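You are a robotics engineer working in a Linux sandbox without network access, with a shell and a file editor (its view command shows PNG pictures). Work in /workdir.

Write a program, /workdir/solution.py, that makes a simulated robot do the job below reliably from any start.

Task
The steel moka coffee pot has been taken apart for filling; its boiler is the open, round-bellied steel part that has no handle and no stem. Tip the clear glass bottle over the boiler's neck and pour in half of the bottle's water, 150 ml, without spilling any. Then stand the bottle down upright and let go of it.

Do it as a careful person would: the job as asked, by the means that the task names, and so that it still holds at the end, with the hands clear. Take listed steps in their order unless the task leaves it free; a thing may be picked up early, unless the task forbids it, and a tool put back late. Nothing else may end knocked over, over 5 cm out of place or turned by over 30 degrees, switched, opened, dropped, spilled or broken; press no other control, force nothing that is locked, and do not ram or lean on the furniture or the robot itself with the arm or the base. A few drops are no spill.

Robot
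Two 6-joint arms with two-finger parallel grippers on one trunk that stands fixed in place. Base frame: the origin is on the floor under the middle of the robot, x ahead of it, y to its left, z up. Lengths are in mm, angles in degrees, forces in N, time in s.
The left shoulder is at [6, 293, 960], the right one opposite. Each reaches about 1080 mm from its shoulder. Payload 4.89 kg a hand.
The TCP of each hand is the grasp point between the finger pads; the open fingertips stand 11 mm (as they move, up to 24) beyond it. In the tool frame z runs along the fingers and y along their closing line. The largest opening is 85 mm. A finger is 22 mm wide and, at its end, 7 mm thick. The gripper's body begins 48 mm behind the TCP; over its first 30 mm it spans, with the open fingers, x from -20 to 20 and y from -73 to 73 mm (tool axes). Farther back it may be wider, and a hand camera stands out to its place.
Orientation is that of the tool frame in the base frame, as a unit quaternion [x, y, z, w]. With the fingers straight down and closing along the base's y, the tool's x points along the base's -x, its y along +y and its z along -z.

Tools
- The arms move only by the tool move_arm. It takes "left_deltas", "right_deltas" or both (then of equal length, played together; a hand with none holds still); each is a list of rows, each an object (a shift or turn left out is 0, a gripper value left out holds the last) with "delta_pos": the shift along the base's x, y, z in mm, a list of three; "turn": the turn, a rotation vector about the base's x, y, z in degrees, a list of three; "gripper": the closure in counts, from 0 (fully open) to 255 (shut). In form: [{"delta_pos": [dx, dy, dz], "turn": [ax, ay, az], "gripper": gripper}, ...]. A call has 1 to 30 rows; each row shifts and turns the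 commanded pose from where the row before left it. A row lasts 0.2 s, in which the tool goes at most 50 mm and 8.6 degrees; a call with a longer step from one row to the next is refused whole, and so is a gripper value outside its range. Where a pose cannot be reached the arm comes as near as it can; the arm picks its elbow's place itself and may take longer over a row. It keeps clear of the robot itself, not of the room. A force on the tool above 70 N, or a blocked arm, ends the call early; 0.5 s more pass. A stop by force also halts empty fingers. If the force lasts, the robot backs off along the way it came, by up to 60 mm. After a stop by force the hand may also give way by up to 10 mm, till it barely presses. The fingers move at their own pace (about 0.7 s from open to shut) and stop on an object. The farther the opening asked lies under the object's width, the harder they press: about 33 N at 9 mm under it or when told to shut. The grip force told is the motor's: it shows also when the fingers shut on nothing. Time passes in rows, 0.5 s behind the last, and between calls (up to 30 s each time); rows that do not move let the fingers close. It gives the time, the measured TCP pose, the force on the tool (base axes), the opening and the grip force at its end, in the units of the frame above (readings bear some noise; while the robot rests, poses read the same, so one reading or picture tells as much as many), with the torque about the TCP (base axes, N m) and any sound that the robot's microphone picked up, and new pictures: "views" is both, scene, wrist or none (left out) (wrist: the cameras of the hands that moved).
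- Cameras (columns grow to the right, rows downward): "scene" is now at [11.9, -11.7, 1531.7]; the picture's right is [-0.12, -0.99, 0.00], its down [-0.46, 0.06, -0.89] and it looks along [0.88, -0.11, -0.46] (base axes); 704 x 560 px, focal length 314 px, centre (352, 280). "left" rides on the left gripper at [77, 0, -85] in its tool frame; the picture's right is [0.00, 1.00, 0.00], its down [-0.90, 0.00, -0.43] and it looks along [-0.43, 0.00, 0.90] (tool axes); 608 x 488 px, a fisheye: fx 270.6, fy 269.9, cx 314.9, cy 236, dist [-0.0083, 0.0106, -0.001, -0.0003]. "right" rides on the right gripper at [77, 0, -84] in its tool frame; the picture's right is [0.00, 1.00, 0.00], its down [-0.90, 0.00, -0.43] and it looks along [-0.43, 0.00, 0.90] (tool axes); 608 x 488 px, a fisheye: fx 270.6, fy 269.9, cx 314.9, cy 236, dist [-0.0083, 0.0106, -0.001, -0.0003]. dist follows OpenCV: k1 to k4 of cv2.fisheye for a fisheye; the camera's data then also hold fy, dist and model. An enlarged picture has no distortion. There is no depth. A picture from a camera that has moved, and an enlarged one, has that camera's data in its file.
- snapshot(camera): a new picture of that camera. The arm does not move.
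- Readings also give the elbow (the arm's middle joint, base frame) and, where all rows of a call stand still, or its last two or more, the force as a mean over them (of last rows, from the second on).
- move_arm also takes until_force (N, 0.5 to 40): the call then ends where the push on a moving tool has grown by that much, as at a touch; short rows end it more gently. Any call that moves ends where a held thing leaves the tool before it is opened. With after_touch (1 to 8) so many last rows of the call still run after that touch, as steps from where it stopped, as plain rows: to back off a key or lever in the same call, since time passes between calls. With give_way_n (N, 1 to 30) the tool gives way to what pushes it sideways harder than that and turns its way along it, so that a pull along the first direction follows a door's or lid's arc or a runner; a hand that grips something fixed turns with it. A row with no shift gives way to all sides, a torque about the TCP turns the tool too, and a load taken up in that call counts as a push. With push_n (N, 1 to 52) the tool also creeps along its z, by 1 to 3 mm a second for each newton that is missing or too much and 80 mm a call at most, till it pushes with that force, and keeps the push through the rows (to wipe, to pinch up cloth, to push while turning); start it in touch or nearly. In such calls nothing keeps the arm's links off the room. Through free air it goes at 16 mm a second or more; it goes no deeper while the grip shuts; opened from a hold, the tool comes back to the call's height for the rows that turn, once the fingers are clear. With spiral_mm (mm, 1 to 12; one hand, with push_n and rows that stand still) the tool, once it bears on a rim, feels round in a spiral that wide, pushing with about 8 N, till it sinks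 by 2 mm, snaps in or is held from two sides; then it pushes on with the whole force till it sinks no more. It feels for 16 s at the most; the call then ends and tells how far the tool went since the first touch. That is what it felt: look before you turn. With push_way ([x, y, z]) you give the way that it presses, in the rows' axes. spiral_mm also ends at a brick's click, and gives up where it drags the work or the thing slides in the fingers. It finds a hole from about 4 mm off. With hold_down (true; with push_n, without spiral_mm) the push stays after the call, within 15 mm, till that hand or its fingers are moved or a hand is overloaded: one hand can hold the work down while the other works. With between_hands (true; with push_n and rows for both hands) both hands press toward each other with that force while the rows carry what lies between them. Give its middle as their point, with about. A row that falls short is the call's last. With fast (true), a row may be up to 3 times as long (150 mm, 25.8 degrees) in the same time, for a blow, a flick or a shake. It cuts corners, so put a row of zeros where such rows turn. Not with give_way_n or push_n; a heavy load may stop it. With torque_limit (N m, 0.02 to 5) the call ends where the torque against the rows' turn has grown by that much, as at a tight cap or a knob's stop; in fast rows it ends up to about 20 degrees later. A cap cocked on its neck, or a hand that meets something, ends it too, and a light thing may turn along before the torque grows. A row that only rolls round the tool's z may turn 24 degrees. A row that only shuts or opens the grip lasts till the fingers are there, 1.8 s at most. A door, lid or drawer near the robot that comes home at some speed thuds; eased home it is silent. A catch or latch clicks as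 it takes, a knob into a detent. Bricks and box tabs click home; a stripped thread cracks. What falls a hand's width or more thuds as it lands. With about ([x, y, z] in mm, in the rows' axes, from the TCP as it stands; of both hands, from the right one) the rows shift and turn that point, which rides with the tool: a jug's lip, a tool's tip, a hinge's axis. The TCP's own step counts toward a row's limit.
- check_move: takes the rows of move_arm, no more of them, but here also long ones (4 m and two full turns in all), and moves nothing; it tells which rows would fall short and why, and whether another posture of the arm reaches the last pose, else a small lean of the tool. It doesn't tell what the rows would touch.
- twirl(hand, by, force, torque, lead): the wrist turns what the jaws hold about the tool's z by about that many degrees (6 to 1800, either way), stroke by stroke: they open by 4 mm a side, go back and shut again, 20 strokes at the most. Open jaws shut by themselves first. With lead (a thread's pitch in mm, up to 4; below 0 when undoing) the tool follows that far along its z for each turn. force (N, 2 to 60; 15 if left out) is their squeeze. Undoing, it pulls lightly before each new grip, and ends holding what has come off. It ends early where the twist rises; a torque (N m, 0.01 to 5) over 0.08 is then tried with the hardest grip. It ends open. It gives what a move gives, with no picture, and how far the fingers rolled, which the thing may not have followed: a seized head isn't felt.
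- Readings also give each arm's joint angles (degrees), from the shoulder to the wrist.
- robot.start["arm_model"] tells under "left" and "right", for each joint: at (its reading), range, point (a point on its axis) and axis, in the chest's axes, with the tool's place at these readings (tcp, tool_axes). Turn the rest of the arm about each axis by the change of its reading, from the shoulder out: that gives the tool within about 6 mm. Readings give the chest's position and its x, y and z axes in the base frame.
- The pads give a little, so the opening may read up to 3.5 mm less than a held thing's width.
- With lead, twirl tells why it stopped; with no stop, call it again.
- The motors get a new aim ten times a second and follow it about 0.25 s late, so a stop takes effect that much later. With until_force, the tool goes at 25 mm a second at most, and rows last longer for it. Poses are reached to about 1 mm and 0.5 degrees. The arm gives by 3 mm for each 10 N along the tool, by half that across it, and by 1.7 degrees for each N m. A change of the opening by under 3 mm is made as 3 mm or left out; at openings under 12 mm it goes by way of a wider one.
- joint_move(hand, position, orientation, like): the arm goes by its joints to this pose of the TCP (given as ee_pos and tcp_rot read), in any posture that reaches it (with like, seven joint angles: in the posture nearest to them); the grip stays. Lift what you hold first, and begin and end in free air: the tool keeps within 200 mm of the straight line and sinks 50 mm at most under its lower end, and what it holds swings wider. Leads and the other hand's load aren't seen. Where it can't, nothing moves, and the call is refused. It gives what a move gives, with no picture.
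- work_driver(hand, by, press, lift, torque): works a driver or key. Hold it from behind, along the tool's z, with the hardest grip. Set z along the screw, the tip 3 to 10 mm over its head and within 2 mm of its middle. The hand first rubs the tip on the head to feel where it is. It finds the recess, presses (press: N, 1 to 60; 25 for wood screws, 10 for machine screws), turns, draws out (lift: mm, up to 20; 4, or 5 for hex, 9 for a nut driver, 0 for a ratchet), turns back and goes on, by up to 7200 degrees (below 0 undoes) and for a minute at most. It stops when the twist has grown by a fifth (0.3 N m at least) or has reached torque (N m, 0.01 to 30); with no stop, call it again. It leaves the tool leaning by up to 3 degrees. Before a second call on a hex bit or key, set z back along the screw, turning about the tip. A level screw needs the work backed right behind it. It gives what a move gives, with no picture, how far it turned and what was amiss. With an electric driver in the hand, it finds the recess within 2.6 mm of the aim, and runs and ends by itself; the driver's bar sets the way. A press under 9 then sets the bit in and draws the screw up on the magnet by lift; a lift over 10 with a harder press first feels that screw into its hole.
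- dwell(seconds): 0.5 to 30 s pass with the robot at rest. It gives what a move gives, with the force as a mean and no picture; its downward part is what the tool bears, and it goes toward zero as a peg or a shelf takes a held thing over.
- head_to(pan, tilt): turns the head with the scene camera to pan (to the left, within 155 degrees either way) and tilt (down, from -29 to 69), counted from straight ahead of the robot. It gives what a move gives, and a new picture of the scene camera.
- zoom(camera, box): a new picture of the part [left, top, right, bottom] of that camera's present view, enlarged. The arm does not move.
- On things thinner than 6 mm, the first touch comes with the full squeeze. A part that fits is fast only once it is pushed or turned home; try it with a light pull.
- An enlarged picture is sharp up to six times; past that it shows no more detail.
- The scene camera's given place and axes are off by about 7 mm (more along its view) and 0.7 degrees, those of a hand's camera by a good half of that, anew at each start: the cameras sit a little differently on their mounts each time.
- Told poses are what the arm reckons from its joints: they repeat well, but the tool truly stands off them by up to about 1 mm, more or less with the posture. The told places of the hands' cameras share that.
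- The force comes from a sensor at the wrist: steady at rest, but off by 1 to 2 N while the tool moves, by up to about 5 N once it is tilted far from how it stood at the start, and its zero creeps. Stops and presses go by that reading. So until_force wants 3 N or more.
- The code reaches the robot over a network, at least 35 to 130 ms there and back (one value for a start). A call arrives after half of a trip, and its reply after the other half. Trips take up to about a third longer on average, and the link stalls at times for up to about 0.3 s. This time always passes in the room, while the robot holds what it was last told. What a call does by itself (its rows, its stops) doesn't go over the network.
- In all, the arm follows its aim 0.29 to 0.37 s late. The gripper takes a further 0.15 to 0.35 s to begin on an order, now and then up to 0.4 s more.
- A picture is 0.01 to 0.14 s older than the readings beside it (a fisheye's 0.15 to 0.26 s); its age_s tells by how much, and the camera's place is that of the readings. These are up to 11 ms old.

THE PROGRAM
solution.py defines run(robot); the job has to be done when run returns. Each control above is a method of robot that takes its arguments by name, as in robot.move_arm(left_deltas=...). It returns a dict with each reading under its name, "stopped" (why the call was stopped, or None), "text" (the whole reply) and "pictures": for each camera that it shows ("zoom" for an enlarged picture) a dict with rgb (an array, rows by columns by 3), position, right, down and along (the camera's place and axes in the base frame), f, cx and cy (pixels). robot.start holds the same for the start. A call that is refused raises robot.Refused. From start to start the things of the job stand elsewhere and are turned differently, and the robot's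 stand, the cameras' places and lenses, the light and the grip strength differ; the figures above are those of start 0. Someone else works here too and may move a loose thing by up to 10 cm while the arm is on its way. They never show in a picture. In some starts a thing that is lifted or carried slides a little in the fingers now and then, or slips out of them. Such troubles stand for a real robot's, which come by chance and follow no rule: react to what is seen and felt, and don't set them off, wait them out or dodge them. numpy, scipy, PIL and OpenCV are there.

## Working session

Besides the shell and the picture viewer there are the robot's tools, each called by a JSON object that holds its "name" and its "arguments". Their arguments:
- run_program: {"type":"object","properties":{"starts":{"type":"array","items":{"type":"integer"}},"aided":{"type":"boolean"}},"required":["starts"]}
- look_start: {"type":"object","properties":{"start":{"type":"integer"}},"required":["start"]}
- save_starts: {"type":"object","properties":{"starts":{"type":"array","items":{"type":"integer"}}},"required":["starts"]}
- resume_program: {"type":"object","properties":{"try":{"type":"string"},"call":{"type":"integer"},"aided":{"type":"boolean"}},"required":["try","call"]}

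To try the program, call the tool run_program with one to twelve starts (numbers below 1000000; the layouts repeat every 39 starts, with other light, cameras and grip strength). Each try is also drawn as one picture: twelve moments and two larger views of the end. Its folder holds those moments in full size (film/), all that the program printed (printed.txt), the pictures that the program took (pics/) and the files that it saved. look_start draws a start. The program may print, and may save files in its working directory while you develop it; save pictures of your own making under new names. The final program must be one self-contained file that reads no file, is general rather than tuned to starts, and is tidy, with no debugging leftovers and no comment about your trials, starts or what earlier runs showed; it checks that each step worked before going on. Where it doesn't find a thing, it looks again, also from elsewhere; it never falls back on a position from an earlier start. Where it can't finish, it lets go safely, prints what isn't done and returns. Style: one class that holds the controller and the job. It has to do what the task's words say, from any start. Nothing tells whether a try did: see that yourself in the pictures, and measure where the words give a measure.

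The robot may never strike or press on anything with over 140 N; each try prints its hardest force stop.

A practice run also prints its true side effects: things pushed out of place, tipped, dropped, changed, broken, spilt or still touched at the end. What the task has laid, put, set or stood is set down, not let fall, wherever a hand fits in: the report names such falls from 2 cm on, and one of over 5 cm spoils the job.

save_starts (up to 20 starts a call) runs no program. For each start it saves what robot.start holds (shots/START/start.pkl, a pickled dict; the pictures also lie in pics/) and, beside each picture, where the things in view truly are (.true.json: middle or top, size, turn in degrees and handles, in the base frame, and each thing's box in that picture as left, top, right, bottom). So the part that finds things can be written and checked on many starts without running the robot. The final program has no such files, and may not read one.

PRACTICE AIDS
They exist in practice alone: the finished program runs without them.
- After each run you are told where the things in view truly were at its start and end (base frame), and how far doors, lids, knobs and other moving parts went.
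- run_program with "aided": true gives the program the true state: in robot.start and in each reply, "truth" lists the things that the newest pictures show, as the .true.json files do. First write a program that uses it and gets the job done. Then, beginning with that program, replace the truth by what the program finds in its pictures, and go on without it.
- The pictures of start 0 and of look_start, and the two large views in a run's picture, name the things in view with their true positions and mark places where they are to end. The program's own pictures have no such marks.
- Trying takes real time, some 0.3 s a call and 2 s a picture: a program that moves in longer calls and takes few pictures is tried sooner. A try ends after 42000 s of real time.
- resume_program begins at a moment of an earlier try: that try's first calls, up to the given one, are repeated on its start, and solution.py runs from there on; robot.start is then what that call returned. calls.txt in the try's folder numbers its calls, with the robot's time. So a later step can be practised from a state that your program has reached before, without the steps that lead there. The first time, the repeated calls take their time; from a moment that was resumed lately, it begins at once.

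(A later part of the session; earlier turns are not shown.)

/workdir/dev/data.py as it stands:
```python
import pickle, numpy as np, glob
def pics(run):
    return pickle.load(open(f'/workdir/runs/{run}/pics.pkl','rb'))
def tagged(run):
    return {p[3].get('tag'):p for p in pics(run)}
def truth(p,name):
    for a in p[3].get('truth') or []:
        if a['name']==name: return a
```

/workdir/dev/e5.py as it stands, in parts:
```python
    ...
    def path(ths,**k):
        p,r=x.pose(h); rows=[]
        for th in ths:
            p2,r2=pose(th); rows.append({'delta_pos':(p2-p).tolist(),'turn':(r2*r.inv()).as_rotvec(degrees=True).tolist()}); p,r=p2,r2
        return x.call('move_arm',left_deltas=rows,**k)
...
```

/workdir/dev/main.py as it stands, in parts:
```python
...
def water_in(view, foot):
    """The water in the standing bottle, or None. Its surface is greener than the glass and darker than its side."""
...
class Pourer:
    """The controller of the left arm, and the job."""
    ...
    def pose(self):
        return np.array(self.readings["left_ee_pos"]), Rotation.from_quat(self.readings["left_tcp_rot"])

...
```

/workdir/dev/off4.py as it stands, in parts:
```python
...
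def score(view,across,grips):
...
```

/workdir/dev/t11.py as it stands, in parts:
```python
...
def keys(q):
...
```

```bash
cd /workdir/dev; cat > wrap.py <<'EOF'


# ---- development logging
import pickle as _pickle
np.set_printoptions(precision=1, suppress=True, linewidth=220)
_LOG, _PICS, _STATE = [], [], {}
_fit = fit


def _truth(name, half):
    for thing in _STATE.get("truth") or []:
        if thing["name"] == name:
            return np.array(thing["centre"]) - [0, 0, half]


def fit(view, score, *a):
    values, mark = _fit(view, score, *a)
    note = ""
    if score is standing_score and _truth("soda flask", 81) is not None:
        note = "err %s water %s" % (values - _truth("soda flask", 81), round(water_in(view, values) or 0))
    if score is standing_score and not note:
        note = "water %s" % round(water_in(view, values) or 0)
    if score in (boiler_score, neck_score) and _truth("moka pot", 44) is not None:
        note = "err %s" % (values - _truth("moka pot", 44))
    if score is held_score and _truth("soda flask", 0) is not None:
        p, r = _STATE["job"].pose()
        note = "true %s" % (r.inv().apply(_truth("soda flask", 0) - p) + [81, 0, 0])
    _LOG.append("      fit %s #%d %s %.2f %s" % (score.__name__[:-6], len(_PICS) - 1, values, mark, note))
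    return values, mark


class _Spy:
    def __init__(self, robot):
        self._robot, self.start, self.Refused, self.n = robot, robot.start, robot.Refused, 0

    def __getattr__(self, name):
        def control(**k):
            reply = getattr(self._robot, name)(**k)
            self.n += 1
            if reply.get("pictures"):
                _STATE["truth"] = reply.get("truth")
                job = _STATE["job"]
                _PICS.append((self.n, name, next(iter(reply["pictures"].values())),
                              {**{a: b for a, b in job.readings.items() if a not in ("pictures", "arm_model")}, "truth": reply.get("truth")}))
            else:
                _LOG.append("    %d %s n%d t%.1f p%s w%.1f f%s %s" % (
                    self.n, name, len(k.get("left_deltas", [])), reply["time_s"], np.array(reply["left_ee_pos"]),
                    reply["left_grip_width"], np.array(reply["left_ft_force"]), reply["stopped"] or ""))
            return reply
        return control


def _traced(name):
    method = getattr(Pourer, name)

    def traced(self, *a, **k):
        _LOG.append("> " + name)
        result = method(self, *a, **k)
        if result is False:
            _LOG.append("< %s False" % name)
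        return result
    setattr(Pourer, name, traced)


for _name in ("survey", "close_in", "pick_up", "aim", "pour", "put_down", "let_go"):
    _traced(_name)


def run(robot):
    _STATE["job"] = job = Pourer(_Spy(robot))
    try:
        job.run()
    finally:
        print("rounds", sum(line == "> pick_up" for line in _LOG), "fails", [line[2:-6] for line in _LOG if line[0] == "<"])
        open("log.txt", "w").write("\n".join(_LOG) + "\n")
        _pickle.dump(_PICS, open("pics.pkl", "wb"))
EOF
cat main.py wrap.py > ../solution.py; python -c "
import sys; sys.path.insert(0,'/workdir'); import solution"; python - <<'EOF'
from data import *
T=tagged('007_start9'); print(T['look_z'][3].keys()); print(T['look_z'][2].keys()); print(T['look_z'][3]['truth'])
EOF
grep -n "Refused\|def zoom\|def snap" -A3 xlib.py e5.py | head -40
```

```text
dict_keys(['stopped', 'time_s', 'left_ee_pos', 'left_tcp_rot', 'left_ft_force', 'left_ft_torque', 'left_grip_width', 'left_grip_force', 'left_joint angles', 'left_elbow', 'right_ee_pos', 'right_tcp_rot', 'right_ft_force', 'right_ft_torque', 'right_grip_width', 'right_grip_force', 'right_joint angles', 'right_elbow', "left joints allow a turn about the tool's z of", 'chest position', 'chest axes', 'head pan, tilt', 'truth', 'tag'])
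dict_keys(['position', 'right', 'down', 'along', 'f', 'cx', 'cy', 'age_s', 'rgb'])
[{'name': 'soda flask', 'centre': [776.0, 0.0, 1024.0], 'size': [80.0, 76.0, 162.0], 'yaw': -170.0, 'tilt': 0, 'foot_top_z': [943.0, 1105.0]}, {'name': 'moka pot', 'centre': [898.0, 105.0, 940.0], 'size': [106.0, 101.0, 88.0], 'yaw': 86.0, 'tilt': 0, 'foot_top_z': [896.0, 984.0]}, {'name': 'hob plus key', 'centre': [744.0, -60.0, 896.0], 'handles': [[744.0, -60.0, 898.0]], 'moves': 'slides', 'axis': [0.0, 0.0, -1.0], 'now': -0.0, 'shut_open': [0.0, 2.0]}, {'name': 'hob three zone key', 'centre': [744.0, -200.0, 896.0], 'handles': [[744.0, -200.0, 898.0]], 'moves': 'slides', 'axis': [0.0, 0.0, -1.0], 'now': -0.0, 'shut_open': [0.0, 2.0]}, {'name': 'hob four zone key', 'centre': [744.0, -240.0, 896.0], 'handles': [[744.0, -240.0, 898.0]], 'moves': 'slides', 'axis': [0.0, 0.0, -1.0], 'now': -0.0, 'shut_open': [0.0, 2.0]}, {'name': 'oven mode dial', 'centre': [644.0, 160.0, 807.0], 'handles': [[641.0, 160.0, 807.0]], 'moves': 'turns', 'axis': [1.0, 0.0, 0.0], 'pivot': [655.0, 160.0, 807.0], 'now': -0.0, 'shut_open': [0.0, 270.0]}, {'name': 'oven temperature dial', 'centre': [644.0, -180.0, 807.0], 'handles': [[641.0, -180.0, 807.0]], 'moves': 'turns', 'axis': [1.0, 0.0, 0.0], 'pivot': [655.0, -180.0, 807.0], 'now': 0.0, 'shut_open': [0.0, 260.0]}, {'name': 'moka pot lid', 'centre': [780.0, 391.0, 992.0], 'handles': [[780.0, 449.0, 992.0]], 'moves': 'turns', 'axis': [0.0, -1.0, 0.0], 'pivot': [730.0, 390.0, 992.0], 'now': -0.0, 'shut_open': [0.0, 105.0]}, {'name': 'moka pot top', 'centre': [756.0, 390.0, 939.0], 'size': [149.0, 98.0, 98.0], 'yaw': 180.0, 'tilt': 0, 'foot_top_z': [890.0, 988.0]}, {'name': 'moka coffee basket', 'centre': [1000.0, 330.0, 930.0], 'size': [69.0, 66.0, 80.0], 'yaw':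 180.0, 'tilt': 0, 'foot_top_z': [890.0, 970.0]}]
xlib.py:41:    def zoomat(s,cam,pic,P,half):
xlib.py-42-        u,v=s.proj(pic,P)
xlib.py-43-        return s.call('zoom',camera=cam,box=[int(u-half),int(v-half),int(u+half),int(v+half)])
xlib.py-44-    def save(s): pickle.dump(s.pics,open('pics.pkl','wb'))
--
e5.py:20:    def zoom(box,t_): x.call('zoom',camera=h,box=box); tag(t_)
e5.py-21-    b=np.array(x.truth('soda flask')['centre']); m=np.array(x.truth('moka pot')['centre'])
e5.py-22-    name=PICK[int(m[0]),int(m[1])]; V=VAR[name]; print('# variant',name)
e5.py-23-    o=x.call('joint_move',hand=h,position=[520,130,1150],orientation=tool(-15,15).as_quat().tolist(),like=[14,-8,0,110,10,-85,0])
```

{"name": "run_program", "arguments": {"starts": [15,16,17,18,19,20,21,22,23,24,25,26], "aided": true}}

```text
start 15: the program ran to its end; ended at 94 s after 59 calls; force stops 0; side effects: spilled 1 ml, and the words allow no drop; picture: runs/008_start15/film.png
truly, at the start (base frame, mm): soda flask middle [780.0, -100.0, 977.0], turned 180.0 degrees; moka pot middle [873.0, 163.0, 940.0], turned 106.0 degrees; hob two zone key middle [744.0, -60.0, 896.0], slid to -0.0 (shut 0.0, open 2.0); ramekin middle [510.0, -535.0, 1442.0], turned 180.0 degrees
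truly, at the end (base frame, mm): soda flask middle [795.0, -100.0, 977.0], turned -178.0 degrees; moka pot middle [873.0, 163.0, 940.0], turned 106.0 degrees; hob one zone key middle [744.0, -20.0, 896.0], slid to -0.0 (shut 0.0, open 2.0); hob two zone key middle [744.0, -60.0, 896.0], slid to -0.0 (shut 0.0, open 2.0); hob three zone key middle [744.0, -100.0, 896.0], slid to -0.0 (shut 0.0, open 2.0); hob four zone key middle [744.0, -140.0, 896.0], slid to -0.0 (shut 0.0, open 2.0); oven temperature dial middle [644.0, -80.0, 807.0], turned to 0.0 degrees (shut 0.0, open 260.0); oven mode dial middle [644.0, 260.0, 807.0], turned to 0.0 degrees (shut 0.0, open 270.0); open caddy middle [835.0, -400.0, 970.0], turned -170.0 degrees; ramekin middle [510.0, -535.0, 1442.0], turned 180.0 degrees
truly, parts that move: hob two zone key slides from 0 (shut) to 2 (open) mm: -0 at the start, -0 to -0 on the way, -0 at the end; hob power key slides from 0 (shut) to 2 (open) mm: -0 at the start, -0 to -0 on the way, -0 at the end; hob plus key slides from 0 (shut) to 2 (open) mm: -0 at the start, -0 to -0 on the way, -0 at the end; hob one zone key slides from 0 (shut) to 2 (open) mm: -0 at the start, -0 to -0 on the way, -0 at the end; oven mode dial turns from 0 (shut) to 270 (open) degrees: 0 at the start, 0 to 0 on the way, 0 at the end; oven temperature dial turns from 0 (shut) to 260 (open) degrees: 0 at the start, 0 to 0 on the way, 0 at the end; hob minus key slides from 0 (shut) to 2 (open) mm: -0 at the start, -0 to -0 on the way, -0 at the end; hob three zone key slides from 0 (shut) to 2 (open) mm: 1.5 at the start, -0 to 1.5 on the way, -0 at the end
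Done: poured 143 of 305 ml; the bottle stands upright.
rounds 2 fails []

start 16: the program ran to its end; ended at 58 s after 35 calls; force stops 0; side effects: none; picture: runs/008_start16/film.png
truly, at the start (base frame, mm): soda flask middle [780.0, -250.0, 977.0], turned 180.0 degrees; moka pot middle [905.0, -15.0, 940.0], turned -105.0 degrees
truly, at the end (base frame, mm): soda flask middle [799.0, -250.0, 977.0], turned -179.0 degrees; moka pot middle [905.0, -15.0, 940.0], turned -105.0 degrees; hob two zone key middle [744.0, -210.0, 896.0], slid to -0.0 (shut 0.0, open 2.0); hob three zone key middle [744.0, -250.0, 896.0], slid to -0.0 (shut 0.0, open 2.0); hob four zone key middle [744.0, -290.0, 896.0], slid to -0.0 (shut 0.0, open 2.0); oven temperature dial middle [644.0, -230.0, 807.0], turned to 0.0 degrees (shut 0.0, open 260.0); oven mode dial middle [644.0, 110.0, 807.0], turned to 0.0 degrees (shut 0.0, open 270.0); open caddy middle [890.0, -550.0, 970.0], turned -170.0 degrees
truly, parts that move: oven mode dial turns from 0 (shut) to 270 (open) degrees: 0 at the start, 0 to 0 on the way, 0 at the end; moka pot lid turns from 0 (shut) to 105 (open) degrees: -0 at the start, -0 to -0 on the way, -0 at the end; hob power key slides from 0 (shut) to 2 (open) mm: -0 at the start, -0 to -0 on the way, -0 at the end; hob minus key slides from 0 (shut) to 2 (open) mm: -0 at the start, -0 to -0 on the way, -0 at the end; hob plus key slides from 0 (shut) to 2 (open) mm: -0 at the start, -0 to -0 on the way, -0 at the end; hob one zone key slides from 0 (shut) to 2 (open) mm: -0 at the start, -0 to -0 on the way, -0 at the end; hob two zone key slides from 0 (shut) to 2 (open) mm: -0 at the start, -0 to -0 on the way, -0 at the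 end; hob three zone key slides from 0 (shut) to 2 (open) mm: 1.5 at the start, -0 to 1.5 on the way, -0 at the end
Done: poured 152 of 303 ml; the bottle stands upright.
rounds 1 fails []

start 17: the program ran to its end; ended at 60 s after 35 calls; force stops 0; side effects: none; picture: runs/008_start17/film.png
truly, at the start (base frame, mm): soda flask middle [780.0, -150.0, 977.0], turned 180.0 degrees; moka pot middle [961.0, 84.0, 940.0], turned 158.0 degrees
truly, at the end (base frame, mm): soda flask middle [799.0, -152.0, 977.0], turned 179.0 degrees; moka pot middle [961.0, 84.0, 940.0], turned 158.0 degrees; hob two zone key middle [744.0, -110.0, 896.0], slid to -0.0 (shut 0.0, open 2.0); hob three zone key middle [744.0, -150.0, 896.0], slid to -0.0 (shut 0.0, open 2.0); hob four zone key middle [744.0, -190.0, 896.0], slid to -0.0 (shut 0.0, open 2.0); oven temperature dial middle [644.0, -130.0, 807.0], turned to 0.0 degrees (shut 0.0, open 260.0); oven mode dial middle [644.0, 210.0, 807.0], turned to -0.0 degrees (shut 0.0, open 270.0); open caddy middle [823.0, -450.0, 970.0], turned -170.0 degrees
truly, parts that move: oven mode dial turns from 0 (shut) to 270 (open) degrees: -0 at the start, -0 to -0 on the way, -0 at the end; moka pot lid turns from 0 (shut) to 105 (open) degrees: -0 at the start, -0 to -0 on the way, -0 at the end; oven temperature dial turns from 0 (shut) to 260 (open) degrees: 0 at the start, 0 to 0 on the way, 0 at the end; hob four zone key slides from 0 (shut) to 2 (open) mm: -0 at the start, -0 to -0 on the way, -0 at the end; hob power key slides from 0 (shut) to 2 (open) mm: -0 at the start, -0 to -0 on the way, -0 at the end; hob minus key slides from 0 (shut) to 2 (open) mm: -0 at the start, -0 to -0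 on the way, -0 at the end; hob plus key slides from 0 (shut) to 2 (open) mm: -0 at the start, -0 to -0 on the way, -0 at the end; hob one zone key slides from 0 (shut) to 2 (open) mm: -0 at the start, -0 to -0 on the way, -0 at the end
Done: poured 146 of 303 ml; the bottle stands upright.
rounds 1 fails []

start 18: the program ran to its end; ended at 59 s after 36 calls; force stops 0; side effects: none; picture: runs/008_start18/film.png
truly, at the start (base frame, mm): soda flask middle [780.0, -150.0, 977.0], turned 180.0 degrees; moka pot middle [949.0, 110.0, 940.0], turned -144.0 degrees
truly, at the end (base frame, mm): soda flask middle [806.0, -153.0, 977.0], turned -180.0 degrees; moka pot middle [949.0, 110.0, 940.0], turned -144.0 degrees; hob two zone key middle [744.0, -110.0, 896.0], slid to -0.0 (shut 0.0, open 2.0); hob three zone key middle [744.0, -150.0, 896.0], slid to -0.0 (shut 0.0, open 2.0); hob four zone key middle [744.0, -190.0, 896.0], slid to -0.0 (shut 0.0, open 2.0); oven temperature dial middle [644.0, -130.0, 807.0], turned to -0.0 degrees (shut 0.0, open 260.0); oven mode dial middle [644.0, 210.0, 807.0], turned to 0.0 degrees (shut 0.0, open 270.0); open caddy middle [858.0, -450.0, 970.0], turned -170.0 degrees
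truly, parts that move: moka pot lid turns from 0 (shut) to 105 (open) degrees: -0 at the start, -0 to -0 on the way, -0 at the end; oven mode dial turns from 0 (shut) to 270 (open) degrees: 0 at the start, 0 to 0 on the way, 0 at the end; oven temperature dial turns from 0 (shut) to 260 (open) degrees: -0 at the start, -0 to -0 on the way, -0 at the end; hob power key slides from 0 (shut) to 2 (open) mm: -0 at the start, -0 to -0 on the way, -0 at the end; hob minus key slides from 0 (shut) to 2 (open) mm: -0 at the start, -0 to -0 on the way, -0 at the end; hob plus key slides from 0 (shut) to 2 (open) mm: -0 at the start, -0 to -0 on the way, -0 at the end; hob one zone key slides from 0 (shut) to 2 (open) mm: -0 at the start, -0 to -0 on the way, -0 at the end; hob two zone key slides from 0 (shut) to 2 (open) mm: -0 at the start, -0 to -0 on the way, -0 at the end
Done: poured 153 of 303 ml; the bottle stands upright.
rounds 1 fails []

start 19: the program ran to its end; ended at 59 s after 35 calls; force stops 0; side effects: none; picture: runs/008_start19/film.png
truly, at the start (base frame, mm): soda flask middle [757.0, -201.0, 977.0], turned 6.0 degrees; moka pot middle [900.0, 77.0, 940.0], turned -70.0 degrees; hob power key middle [744.0, 20.0, 896.0], slid to -0.0 (shut 0.0, open 2.0)
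truly, at the end (base frame, mm): soda flask middle [801.0, -199.0, 977.0], turned 8.0 degrees; moka pot middle [900.0, 77.0, 940.0], turned -70.0 degrees; hob two zone key middle [744.0, -160.0, 896.0], slid to -0.0 (shut 0.0, open 2.0); hob three zone key middle [744.0, -200.0, 896.0], slid to -0.0 (shut 0.0, open 2.0); hob four zone key middle [744.0, -240.0, 896.0], slid to -0.0 (shut 0.0, open 2.0); oven temperature dial middle [644.0, -180.0, 807.0], turned to -0.0 degrees (shut 0.0, open 260.0); oven mode dial middle [644.0, 160.0, 807.0], turned to 0.0 degrees (shut 0.0, open 270.0); open caddy middle [824.0, -500.0, 970.0], turned -170.0 degrees
truly, parts that move: hob power key slides from 0 (shut) to 2 (open) mm: -0 at the start, -0 to -0 on the way, -0 at the end; oven mode dial turns from 0 (shut) to 270 (open) degrees: 0 at the start, 0 to 0 on the way, 0 at the end; hob minus key slides from 0 (shut) to 2 (open) mm: -0 at the start, -0 to -0 on the way, -0 at the end; moka pot lid turns from 0 (shut) to 105 (open) degrees: -0 at the start, -0 to -0 on the way, -0 at the end; oven temperature dial turns from 0 (shut) to 260 (open) degrees: -0 at the start, -0 to -0 on the way, -0 at the end; hob plus key slides from 0 (shut) to 2 (open) mm: -0 at the start, -0 to -0 on the way, -0 at the end; hob one zone key slides from 0 (shut) to 2 (open) mm: -0 at the start, -0 to -0 on the way, -0 at the end; hob two zone key slides from 0 (shut) to 2 (open) mm: 1.5 at the start, -0 to 1.5 on the way, -0 at the end
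Done: poured 163 of 302 ml; the bottle stands upright.
rounds 1 fails []

start 20: the program ran to its end; ended at 60 s after 35 calls; force stops 0; side effects: none; picture: runs/008_start20/film.png
truly, at the start (base frame, mm): soda flask middle [780.0, -150.0, 977.0], turned 180.0 degrees; moka pot middle [929.0, 146.0, 940.0], turned -61.0 degrees; hob four zone key middle [744.0, -190.0, 896.0], slid to -0.0 (shut 0.0, open 2.0); hob two zone key middle [744.0, -110.0, 896.0], slid to -0.0 (shut 0.0, open 2.0)
truly, at the end (base frame, mm): soda flask middle [798.0, -151.0, 977.0], turned -179.0 degrees; moka pot middle [929.0, 146.0, 940.0], turned -61.0 degrees; hob two zone key middle [744.0, -110.0, 896.0], slid to -0.0 (shut 0.0, open 2.0); hob three zone key middle [744.0, -150.0, 896.0], slid to -0.0 (shut 0.0, open 2.0); hob four zone key middle [744.0, -190.0, 896.0], slid to -0.0 (shut 0.0, open 2.0); oven temperature dial middle [644.0, -130.0, 807.0], turned to 0.0 degrees (shut 0.0, open 260.0); oven mode dial middle [644.0, 210.0, 807.0], turned to -0.0 degrees (shut 0.0, open 270.0); open caddy middle [821.0, -450.0, 970.0], turned -170.0 degrees
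truly, parts that move: hob four zone key slides from 0 (shut) to 2 (open) mm: -0 at the start, -0 to -0 on the way, -0 at the end; hob two zone key slides from 0 (shut) to 2 (open) mm: -0 at the start, -0 to -0 on the way, -0 at the end; hob plus key slides from 0 (shut) to 2 (open) mm: -0 at the start, -0 to -0 on the way, -0 at the end; oven mode dial turns from 0 (shut) to 270 (open) degrees: -0 at the start, -0 to -0 on the way, -0 at the end; hob one zone key slides from 0 (shut) to 2 (open) mm: -0 at the start, -0 to -0 on the way, -0 at the end; moka pot lid turns from 0 (shut) to 105 (open) degrees: -0 at the start, -0 to -0 on the way, -0 at the end; oven temperature dial turns from 0 (shut) to 260 (open) degrees: 0 at the start, 0 to 0 on the way, 0 at the end; hob power key slides from 0 (shut) to 2 (open) mm: -0 at the start, -0 to -0 on the way, -0 at the end
Done: poured 143 of 303 ml; the bottle stands upright.
rounds 1 fails []

start 21: the program ran to its end; ended at 57 s after 35 calls; force stops 0; side effects: none; picture: runs/008_start21/film.png
truly, at the start (base frame, mm): soda flask middle [780.0, -200.0, 977.0], turned 180.0 degrees; moka pot middle [986.0, -24.0, 940.0], turned -149.0 degrees
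truly, at the end (base frame, mm): soda flask middle [805.0, -201.0, 977.0], turned 179.0 degrees; moka pot middle [986.0, -24.0, 940.0], turned -149.0 degrees; hob two zone key middle [744.0, -160.0, 896.0], slid to -0.0 (shut 0.0, open 2.0); hob three zone key middle [744.0, -200.0, 896.0], slid to -0.0 (shut 0.0, open 2.0); hob four zone key middle [744.0, -240.0, 896.0], slid to -0.0 (shut 0.0, open 2.0); oven temperature dial middle [644.0, -180.0, 807.0], turned to -0.0 degrees (shut 0.0, open 260.0); oven mode dial middle [644.0, 160.0, 807.0], turned to -0.0 degrees (shut 0.0, open 270.0)
truly, parts that move: oven mode dial turns from 0 (shut) to 270 (open) degrees: -0 at the start, -0 to -0 on the way, -0 at the end; moka pot lid turns from 0 (shut) to 105 (open) degrees: -0 at the start, -0 to -0 on the way, -0 at the end; oven temperature dial turns from 0 (shut) to 260 (open) degrees: -0 at the start, -0 to -0 on the way, -0 at the end; hob power key slides from 0 (shut) to 2 (open) mm: -0 at the start, -0 to -0 on the way, -0 at the end; hob minus key slides from 0 (shut) to 2 (open) mm: -0 at the start, -0 to -0 on the way, -0 at the end; hob plus key slides from 0 (shut) to 2 (open) mm: -0 at the start, -0 to -0 on the way, -0 at the end; hob one zone key slides from 0 (shut) to 2 (open) mm: -0 at the start, -0 to -0 on the way, -0 at the end; hob two zone key slides from 0 (shut) to 2 (open) mm: -0 at the start, -0 to -0 on the way, -0 at the end
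Done: poured 152 of 303 ml; the bottle stands upright.
rounds 1 fails []

start 22: the program ran to its end; ended at 57 s after 35 calls; force stops 0; side effects: none; picture: runs/008_start22/film.png
truly, at the start (base frame, mm): soda flask middle [780.0, -150.0, 977.0], turned 180.0 degrees; moka pot middle [821.0, 119.0, 940.0], turned 149.0 degrees
truly, at the end (base frame, mm): soda flask middle [804.0, -149.0, 977.0], turned -179.0 degrees; moka pot middle [821.0, 119.0, 940.0], turned 149.0 degrees; hob two zone key middle [744.0, -110.0, 896.0], slid to -0.0 (shut 0.0, open 2.0); hob three zone key middle [744.0, -150.0, 896.0], slid to -0.0 (shut 0.0, open 2.0); hob minus key middle [744.0, 30.0, 896.0], slid to -0.0 (shut 0.0, open 2.0); hob four zone key middle [744.0, -190.0, 896.0], slid to -0.0 (shut 0.0, open 2.0); oven temperature dial middle [644.0, -130.0, 807.0], turned to 0.0 degrees (shut 0.0, open 260.0); oven mode dial middle [644.0, 210.0, 807.0], turned to 0.0 degrees (shut 0.0, open 270.0); open caddy middle [858.0, -450.0, 970.0], turned -170.0 degrees
truly, parts that move: oven mode dial turns from 0 (shut) to 270 (open) degrees: 0 at the start, 0 to 0 on the way, 0 at the end; moka pot lid turns from 0 (shut) to 105 (open) degrees: -0 at the start, -0 to -0 on the way, -0 at the end; oven temperature dial turns from 0 (shut) to 260 (open) degrees: 0 at the start, 0 to 0 on the way, 0 at the end; hob power key slides from 0 (shut) to 2 (open) mm: -0 at the start, -0 to -0 on the way, -0 at the end; hob minus key slides from 0 (shut) to 2 (open) mm: -0 at the start, -0 to -0 on the way, -0 at the end; hob plus key slides from 0 (shut) to 2 (open) mm: -0 at the start, -0 to -0 on the way, -0 at the end; hob one zone key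 slides from 0 (shut) to 2 (open) mm: -0 at the start, -0 to -0 on the way, -0 at the end; hob two zone key slides from 0 (shut) to 2 (open) mm: -0 at the start, -0 to -0 on the way, -0 at the end
Done: poured 152 of 304 ml; the bottle stands upright.
rounds 1 fails []

start 23: the program ran to its end; ended at 57 s after 35 calls; force stops 0; side effects: none; picture: runs/008_start23/film.png
truly, at the start (base frame, mm): soda flask middle [780.0, -200.0, 977.0], turned 180.0 degrees; moka pot middle [972.0, 35.0, 940.0], turned 113.0 degrees; hob four zone key middle [744.0, -240.0, 896.0], slid to -0.0 (shut 0.0, open 2.0); ramekin middle [510.0, -635.0, 1442.0], turned 180.0 degrees; hob two zone key middle [744.0, -160.0, 896.0], slid to -0.0 (shut 0.0, open 2.0); hob one zone key middle [744.0, -120.0, 896.0], slid to -0.0 (shut 0.0, open 2.0); espresso cup middle [615.0, -617.0, 1457.0], turned 105.0 degrees
truly, at the end (base frame, mm): soda flask middle [797.0, -200.0, 977.0], turned 180.0 degrees; moka pot middle [972.0, 35.0, 940.0], turned 113.0 degrees; hob one zone key middle [744.0, -120.0, 896.0], slid to -0.0 (shut 0.0, open 2.0); hob two zone key middle [744.0, -160.0, 896.0], slid to -0.0 (shut 0.0, open 2.0); hob three zone key middle [744.0, -200.0, 896.0], slid to -0.0 (shut 0.0, open 2.0); hob four zone key middle [744.0, -240.0, 896.0], slid to -0.0 (shut 0.0, open 2.0); oven temperature dial middle [644.0, -180.0, 807.0], turned to 0.0 degrees (shut 0.0, open 260.0); oven mode dial middle [644.0, 160.0, 807.0], turned to 0.0 degrees (shut 0.0, open 270.0); ramekin middle [510.0, -635.0, 1442.0], turned 180.0 degrees; open caddy middle [850.0, -500.0, 970.0], turned -170.0 degrees; espresso cup middle [615.0, -617.0, 1457.0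], turned 105.0 degrees
truly, parts that move: hob four zone key slides from 0 (shut) to 2 (open) mm: -0 at the start, -0 to -0 on the way, -0 at the end; hob two zone key slides from 0 (shut) to 2 (open) mm: -0 at the start, -0 to -0 on the way, -0 at the end; hob one zone key slides from 0 (shut) to 2 (open) mm: -0 at the start, -0 to -0 on the way, -0 at the end; hob power key slides from 0 (shut) to 2 (open) mm: -0 at the start, -0 to -0 on the way, -0 at the end; oven mode dial turns from 0 (shut) to 270 (open) degrees: 0 at the start, 0 to 0 on the way, 0 at the end; hob minus key slides from 0 (shut) to 2 (open) mm: -0 at the start, -0 to -0 on the way, -0 at the end; moka pot lid turns from 0 (shut) to 105 (open) degrees: -0 at the start, -0 to -0 on the way, -0 at the end; oven temperature dial turns from 0 (shut) to 260 (open) degrees: 0 at the start, 0 to 0 on the way, 0 at the end
Done: poured 144 of 302 ml; the bottle stands upright.
rounds 1 fails []

start 24: the program ran to its end; ended at 61 s after 35 calls; force stops 0; side effects: none; picture: runs/008_start24/film.png
truly, at the start (base frame, mm): soda flask middle [775.0, -267.0, 977.0], turned 61.0 degrees; moka pot middle [933.0, 52.0, 940.0], turned -52.0 degrees; moka pot lid middle [780.0, 341.0, 992.0], turned to -0.0 degrees (shut 0.0, open 105.0)
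truly, at the end (base frame, mm): soda flask middle [801.0, -267.0, 977.0], turned 63.0 degrees; moka pot middle [933.0, 52.0, 940.0], turned -52.0 degrees; hob two zone key middle [744.0, -210.0, 896.0], slid to -0.0 (shut 0.0, open 2.0); hob three zone key middle [744.0, -250.0, 896.0], slid to -0.0 (shut 0.0, open 2.0); hob four zone key middle [744.0, -290.0, 896.0], slid to -0.0 (shut 0.0, open 2.0); oven temperature dial middle [644.0, -230.0, 807.0], turned to -0.0 degrees (shut 0.0, open 260.0); oven mode dial middle [644.0, 110.0, 807.0], turned to -0.0 degrees (shut 0.0, open 270.0); open caddy middle [845.0, -550.0, 970.0], turned -170.0 degrees; narrow drawer middle [861.0, -506.0, 785.0], slid to 0.0 (shut 0.0, open 405.0); serving dish middle [710.0, -610.0, 918.0], turned 180.0 degrees
truly, parts that move: moka pot lid turns from 0 (shut) to 105 (open) degrees: -0 at the start, -0 to -0 on the way, -0 at the end; oven mode dial turns from 0 (shut) to 270 (open) degrees: -0 at the start, -0 to -0 on the way, -0 at the end; hob one zone key slides from 0 (shut) to 2 (open) mm: -0 at the start, -0 to -0 on the way, -0 at the end; hob two zone key slides from 0 (shut) to 2 (open) mm: -0 at the start, -0 to -0 on the way, -0 at the end; hob power key slides from 0 (shut) to 2 (open) mm: -0 at the start, -0 to -0 on the way, -0 at the end; hob minus key slides from 0 (shut) to 2 (open) mm: -0 at the start, -0 to -0 on the way, -0 at the end; hob plus key slides from 0 (shut) to 2 (open) mm: -0 at the start, -0 to -0 on the way, -0 at the end; hob three zone key slides from 0 (shut) to 2 (open) mm: 1.5 at the start, -0 to 1.5 on the way, -0 at the end
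Done: poured 145 of 304 ml; the bottle stands upright.
rounds 1 fails []

start 25: the program ran to its end; ended at 63 s after 38 calls; force stops 0; side effects: none; picture: runs/008_start25/film.png
truly, at the start (base frame, mm): soda flask middle [780.0, -100.0, 977.0], turned 180.0 degrees; moka pot middle [865.0, 146.0, 940.0], turned -40.0 degrees; hob four zone key middle [744.0, -140.0, 896.0], slid to -0.0 (shut 0.0, open 2.0); hob two zone key middle [744.0, -60.0, 896.0], slid to -0.0 (shut 0.0, open 2.0); hob one zone key middle [744.0, -20.0, 896.0], slid to -0.0 (shut 0.0, open 2.0); oven temperature dial middle [644.0, -80.0, 807.0], turned to 0.0 degrees (shut 0.0, open 260.0); hob plus key middle [744.0, 40.0, 896.0], slid to -0.0 (shut 0.0, open 2.0)
truly, at the end (base frame, mm): soda flask middle [811.0, -108.0, 977.0], turned -175.0 degrees; moka pot middle [865.0, 146.0, 940.0], turned -40.0 degrees; hob four zone key middle [744.0, -140.0, 896.0], slid to -0.0 (shut 0.0, open 2.0); hob three zone key middle [744.0, -100.0, 896.0], slid to -0.0 (shut 0.0, open 2.0); hob two zone key middle [744.0, -60.0, 896.0], slid to -0.0 (shut 0.0, open 2.0); hob one zone key middle [744.0, -20.0, 896.0], slid to -0.0 (shut 0.0, open 2.0); hob minus key middle [744.0, 80.0, 896.0], slid to -0.0 (shut 0.0, open 2.0); hob power key middle [744.0, 120.0, 896.0], slid to -0.0 (shut 0.0, open 2.0); oven temperature dial middle [644.0, -80.0, 807.0], turned to 0.0 degrees (shut 0.0, open 260.0); hob plus key middle [744.0, 40.0, 896.0], slid to -0.0 (shut 0.0, open 2.0)
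truly, parts that move: hob four zone key slides from 0 (shut) to 2 (open) mm: -0 at the start, -0 to -0 on the way, -0 at the end; hob two zone key slides from 0 (shut) to 2 (open) mm: -0 at the start, -0 to -0 on the way, -0 at the end; hob one zone key slides from 0 (shut) to 2 (open) mm: -0 at the start, -0 to -0 on the way, -0 at the end; oven temperature dial turns from 0 (shut) to 260 (open) degrees: 0 at the start, 0 to 0 on the way, 0 at the end; hob plus key slides from 0 (shut) to 2 (open) mm: -0 at the start, -0 to -0 on the way, -0 at the end; oven mode dial turns from 0 (shut) to 270 (open) degrees: -0 at the start, -0 to -0 on the way, -0 at the end; hob minus key slides from 0 (shut) to 2 (open) mm: -0 at the start, -0 to -0 on the way, -0 at the end; hob power key slides from 0 (shut) to 2 (open) mm: -0 at the start, -0 to -0 on the way, -0 at the end
Done: poured 145 of 303 ml; the bottle stands upright.
rounds 1 fails ['close_in']

start 26: the program ran to its end; ended at 56 s after 35 calls; force stops 0; side effects: none; picture: runs/008_start26/film.png
truly, at the start (base frame, mm): soda flask middle [830.0, -100.0, 977.0], turned 180.0 degrees; moka pot middle [881.0, 48.0, 940.0], turned -152.0 degrees; hob four zone key middle [794.0, -140.0, 896.0], slid to -0.0 (shut 0.0, open 2.0); espresso cup middle [665.0, -517.0, 1457.0], turned 105.0 degrees; hob two zone key middle [794.0, -60.0, 896.0], slid to -0.0 (shut 0.0, open 2.0); oven temperature dial middle [694.0, -80.0, 807.0], turned to 0.0 degrees (shut 0.0, open 260.0)
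truly, at the end (base frame, mm): soda flask middle [845.0, -99.0, 977.0], turned -179.0 degrees; moka pot middle [881.0, 48.0, 940.0], turned -152.0 degrees; hob one zone key middle [794.0, -20.0, 896.0], slid to -0.0 (shut 0.0, open 2.0); hob two zone key middle [794.0, -60.0, 896.0], slid to -0.0 (shut 0.0, open 2.0); hob three zone key middle [794.0, -100.0, 896.0], slid to -0.0 (shut 0.0, open 2.0); hob plus key middle [794.0, 40.0, 896.0], slid to -0.0 (shut 0.0, open 2.0); hob four zone key middle [794.0, -140.0, 896.0], slid to -0.0 (shut 0.0, open 2.0); oven temperature dial middle [694.0, -80.0, 807.0], turned to 0.0 degrees (shut 0.0, open 260.0); oven mode dial middle [694.0, 260.0, 807.0], turned to -0.0 degrees (shut 0.0, open 270.0); open caddy middle [940.0, -400.0, 970.0], turned -170.0 degrees; espresso cup middle [665.0, -517.0, 1457.0], turned 105.0 degrees; narrow drawer middle [911.0, -356.0, 785.0], slid to 0.0 (shut 0.0, open 405.0)
truly, parts that move: hob four zone key slides from 0 (shut) to 2 (open) mm: -0 at the start, -0 to -0 on the way, -0 at the end; hob two zone key slides from 0 (shut) to 2 (open) mm: -0 at the start, -0 to -0 on the way, -0 at the end; oven temperature dial turns from 0 (shut) to 260 (open) degrees: 0 at the start, 0 to 0 on the way, 0 at the end; hob power key slides from 0 (shut) to 2 (open) mm: -0 at the start, -0 to -0 on the way, -0 at the end; hob minus key slides from 0 (shut) to 2 (open) mm: -0 at the start, -0 to -0 on the way, -0 at the end; oven mode dial turns from 0 (shut) to 270 (open) degrees: -0 at the start, -0 to -0 on the way, -0 at the end; hob plus key slides from 0 (shut) to 2 (open) mm: -0 at the start, -0 to -0 on the way, -0 at the end; hob one zone key slides from 0 (shut) to 2 (open) mm: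 -0 at the start, -0 to -0 on the way, -0 at the end
Done: poured 153 of 303 ml; the bottle stands upright.
rounds 1 fails []
```

```bash
cd /workdir/runs; cut -c1-170 008_start15/log.txt
```

```text
    1 joint_move n0 t4.5 p[ 520.1  129.9 1150.3] w85.1 f[-1.3 -2.2  1.2] 
> survey
    2 move_arm n2 t5.7 p[ 539.4   80.  1149.4] w85.1 f[-2.1 -0.9  1. ] 
      fit fingers #0 [-0.9  3.8 -3.9] 0.54 
      fit standing #0 [771.4 -98.4 896.8] 0.72 err [-8.6  1.6  0.8] water 303
      fit boiler #0 [874.6 162.  888.6] 0.66 err [ 1.6 -1.  -7.4]
> pick_up
> close_in
    4 move_arm n7 t9.7 p[ 588.9   25.2 1040.1] w85.1 f[-1.9 -1.4  1.9] 
      fit fingers #1 [-0.9  3.9 -3.3] 0.54 
      fit standing #1 [777.4 -99.3 892.8] 0.66 err [-2.6  0.7 -3.2] water 305
> close_in
    6 move_arm n4 t12.3 p[ 652.9  -16.2 1000.4] w85.1 f[-2.2 -1.6  1.7] 
      fit fingers #2 [-1.1  3.9 -3.3] 0.54 
      fit standing #2 [778.3 -99.9 893.2] 0.65 err [-1.7  0.1 -2.8] water 305
> close_in
    8 move_arm n4 t15.0 p[716.6 -58.2 966.9] w85.1 f[-2.  -1.3  1.5] 
      fit fingers #3 [-0.9  3.9 -2.9] 0.54 
      fit standing #3 [ 779.8 -100.8  893.6] 0.63 err [-0.2 -0.8 -2.4] water 305
    10 move_arm n1 t17.1 p[728.7 -65.8 966.5] w85.1 f[-2.2 -1.3  1.7] 
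    11 move_arm n6 t19.1 p[777.5 -99.7 966.1] w85.1 f[-2.  -1.4  1.8] 
      fit held #4 [90.6 -0.7  3.6  0.3] 0.49 true [91.9 -1.2  2.2]
    13 move_arm n1 t22.1 p[777.5 -99.5 966.3] w76.2 f[-2.6 -1.5  1.5] 
    14 move_arm n5 t23.9 p[ 776.9  -98.3 1005. ] w75.8 f[-1.8 -1.6 -3.2] 
> pour
      fit held #5 [58.9  0.   3.8  0.3] 0.59 true [59.   0.2  2.8]
> put_down
      fit held #6 [58.9  0.1  3.8  0.3] 0.59 true [59.   0.2  2.8]
    17 move_arm n3 t26.8 p[ 776.9  -98.1 1037.2] w75.8 f[-2.2 -1.6 -3. ] 
    18 move_arm n2 t28.0 p[ 792.7  -99.3 1036.5] w75.8 f[-2.  -1.4 -2.9] 
      fit held #7 [58.6 -0.2  4.2  0.6] 0.58 true [59.5  0.2  2.9]
    20 move_arm n16 t32.4 p[793.  -98.2 998.9] w75.8 f[-2.1 -2.3 -0.9] stopped in row 15 (left hand): the force on the tool changed by as much as was asked; the commanded
> let_go
    21 move_arm n1 t33.8 p[793.  -98.1 999. ] w85.1 f[-2.2 -2.1  2. ] 
    22 move_arm n5 t35.5 p[732.1 -57.1 999.2] w85.1 f[-1.6 -1.9  2. ] 
> close_in
    23 move_arm n2 t36.7 p[733.3 -60.4 966.5] w85.1 f[-2.2 -1.8  2.4] 
      fit fingers #8 [-0.7  3.8 -3.2] 0.53 
      fit standing #8 [795.4 -99.6 894. ] 0.62 err [ 0.4 -0.6 -2. ] water 304
    25 move_arm n7 t40.0 p[ 682.3  -27.4 1036.8] w85.1 f[-1.8 -1.7  1.6] 
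> survey
    26 move_arm n7 t42.1 p[ 540.4   80.  1150.1] w85.1 f[-1.4 -1.5  1. ] 
      fit fingers #9 [-1.   3.5 -3.1] 0.54 
      fit standing #9 [790.  -96.  894.8] 0.74 err [-5.   3.  -1.2] water 302
      fit boiler #9 [875.8 164.4 887.7] 0.67 err [ 2.8  1.4 -8.3]
> pick_up
> close_in
    28 move_arm n6 t45.9 p[ 605.5   24.5 1038.3] w85.1 f[-2.1 -1.7  2.2] 
      fit fingers #10 [-0.7  4.  -3.5] 0.54 
      fit standing #10 [792.7 -98.4 893.2] 0.65 err [-2.3  0.6 -2.8] water 305
> close_in
    30 move_arm n4 t48.5 p[ 667.7  -15.8 1000.7] w85.1 f[-2.3 -1.7  2. ] 
      fit fingers #11 [-0.6  4.  -3. ] 0.53 
      fit standing #11 [793.6 -99.  894. ] 0.64 err [-1.4  0.  -2. ] water 304
> close_in
    32 move_arm n4 t51.2 p[730.8 -58.  966.7] w85.1 f[-2.2 -1.7  2.3] 
      fit fingers #12 [-0.6  3.8 -3. ] 0.53 
      fit standing #12 [795.4 -99.9 894. ] 0.63 err [ 0.4 -0.9 -2. ] water 304
    34 move_arm n2 t53.4 p[743.7 -65.8 967.2] w85.1 f[-2.3 -1.6  2. ] 
    35 move_arm n6 t55.3 p[793.4 -98.7 967. ] w85.1 f[-2.2 -1.8  1.9] 
      fit held #13 [89.8 -0.7  3.   0.3] 0.52 true [91.  -0.6  1.5]
    37 move_arm n1 t58.4 p[793.4 -98.4 967.1] w75.8 f[-2.8 -1.5  2.2] 
    38 move_arm n5 t60.1 p[ 793.3  -99.2 1006.1] w75.8 f[-2.2 -1.6 -3. ] 
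> pour
      fit held #14 [89.5 -0.1  3.   0.3] 0.53 true [90.9 -0.3  1.9]
> aim
    40 move_arm n11 t63.9 p[ 767.7   61.1 1000.8] w75.8 f[-1.8 -2.4 -2.8] 
      fit held #15 [89.8  0.2  3.   0.6] 0.54 true [91.2  0.   2.6]
      fit boiler #16 [875.8 163.8 893.4] 0.60 err [ 2.8  0.8 -2.6]
> aim
    43 move_arm n13 t69.1 p[ 836.    86.6 1015.9] w75.8 f[-2.  -2.  -2.6] 
      fit held #17 [90.2 -0.6  2.6  0.3] 0.57 true [90.4 -0.2  1.8]
      fit neck #18 [873.1 162.  894.9] 0.58 err [ 0.1 -1.  -1.1]
    46 move_arm n1 t71.0 p[ 832.6   84.6 1018. ] w75.8 f[-1.9 -2.  -2.9] 
    47 move_arm n12 t74.2 p[ 833.3   85.  1017.3] w75.8 f[-2.  -2.2 -1.2] 
> put_down
      fit held #19 [86.8 -0.2  1.2 -0.6] 0.56 true [87.4  0.1  1.6]
    49 move_arm n13 t78.3 p[ 767.1   57.5 1009.3] w75.8 f[-1.8 -1.9 -1.5] 
      fit held #20 [86.4  0.1  0.6 -0.3] 0.53 true [86.7  0.1  1.1]
    51 move_arm n1 t79.9 p[ 767.    58.  1009.6] w75.8 f[-1.5 -2.1 -1.3] 
    52 move_arm n11 t82.8 p[ 795.8  -99.3 1009.7] w75.8 f[-2.  -1.8 -1.2] 
      fit held #21 [87.1  2.   5.2 -0.3] 0.50 true [87.3  0.8  1.9]
    54 move_arm n17 t87.2 p[792.9 -98.3 971.4] w75.8 f[-2.  -2.3 -0.4] stopped in row 16 (left hand): the force on the tool changed by as much as was asked; the commanded
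> let_go
    55 move_arm n1 t88.6 p[792.8 -98.2 971.4] w85.1 f[-1.8 -2.1  1.8] 
    56 move_arm n5 t90.4 p[731.7 -58.5 971.4] w85.1 f[-1.7 -2.2  2. ] 
> close_in
    57 move_arm n1 t91.3 p[733.5 -58.6 967. ] w85.1 f[-2.1 -2.   2. ] 
      fit fingers #22 [-1.1  3.4 -3. ] 0.54 
      fit standing #22 [795.1 -99.9 894. ] 0.63 err [ 0.1  0.1 -2. ] water 163
    59 move_arm n7 t94.5 p[ 683.4  -26.  1037.4] w85.1 f[-2.1 -2.1  1.9] 
```

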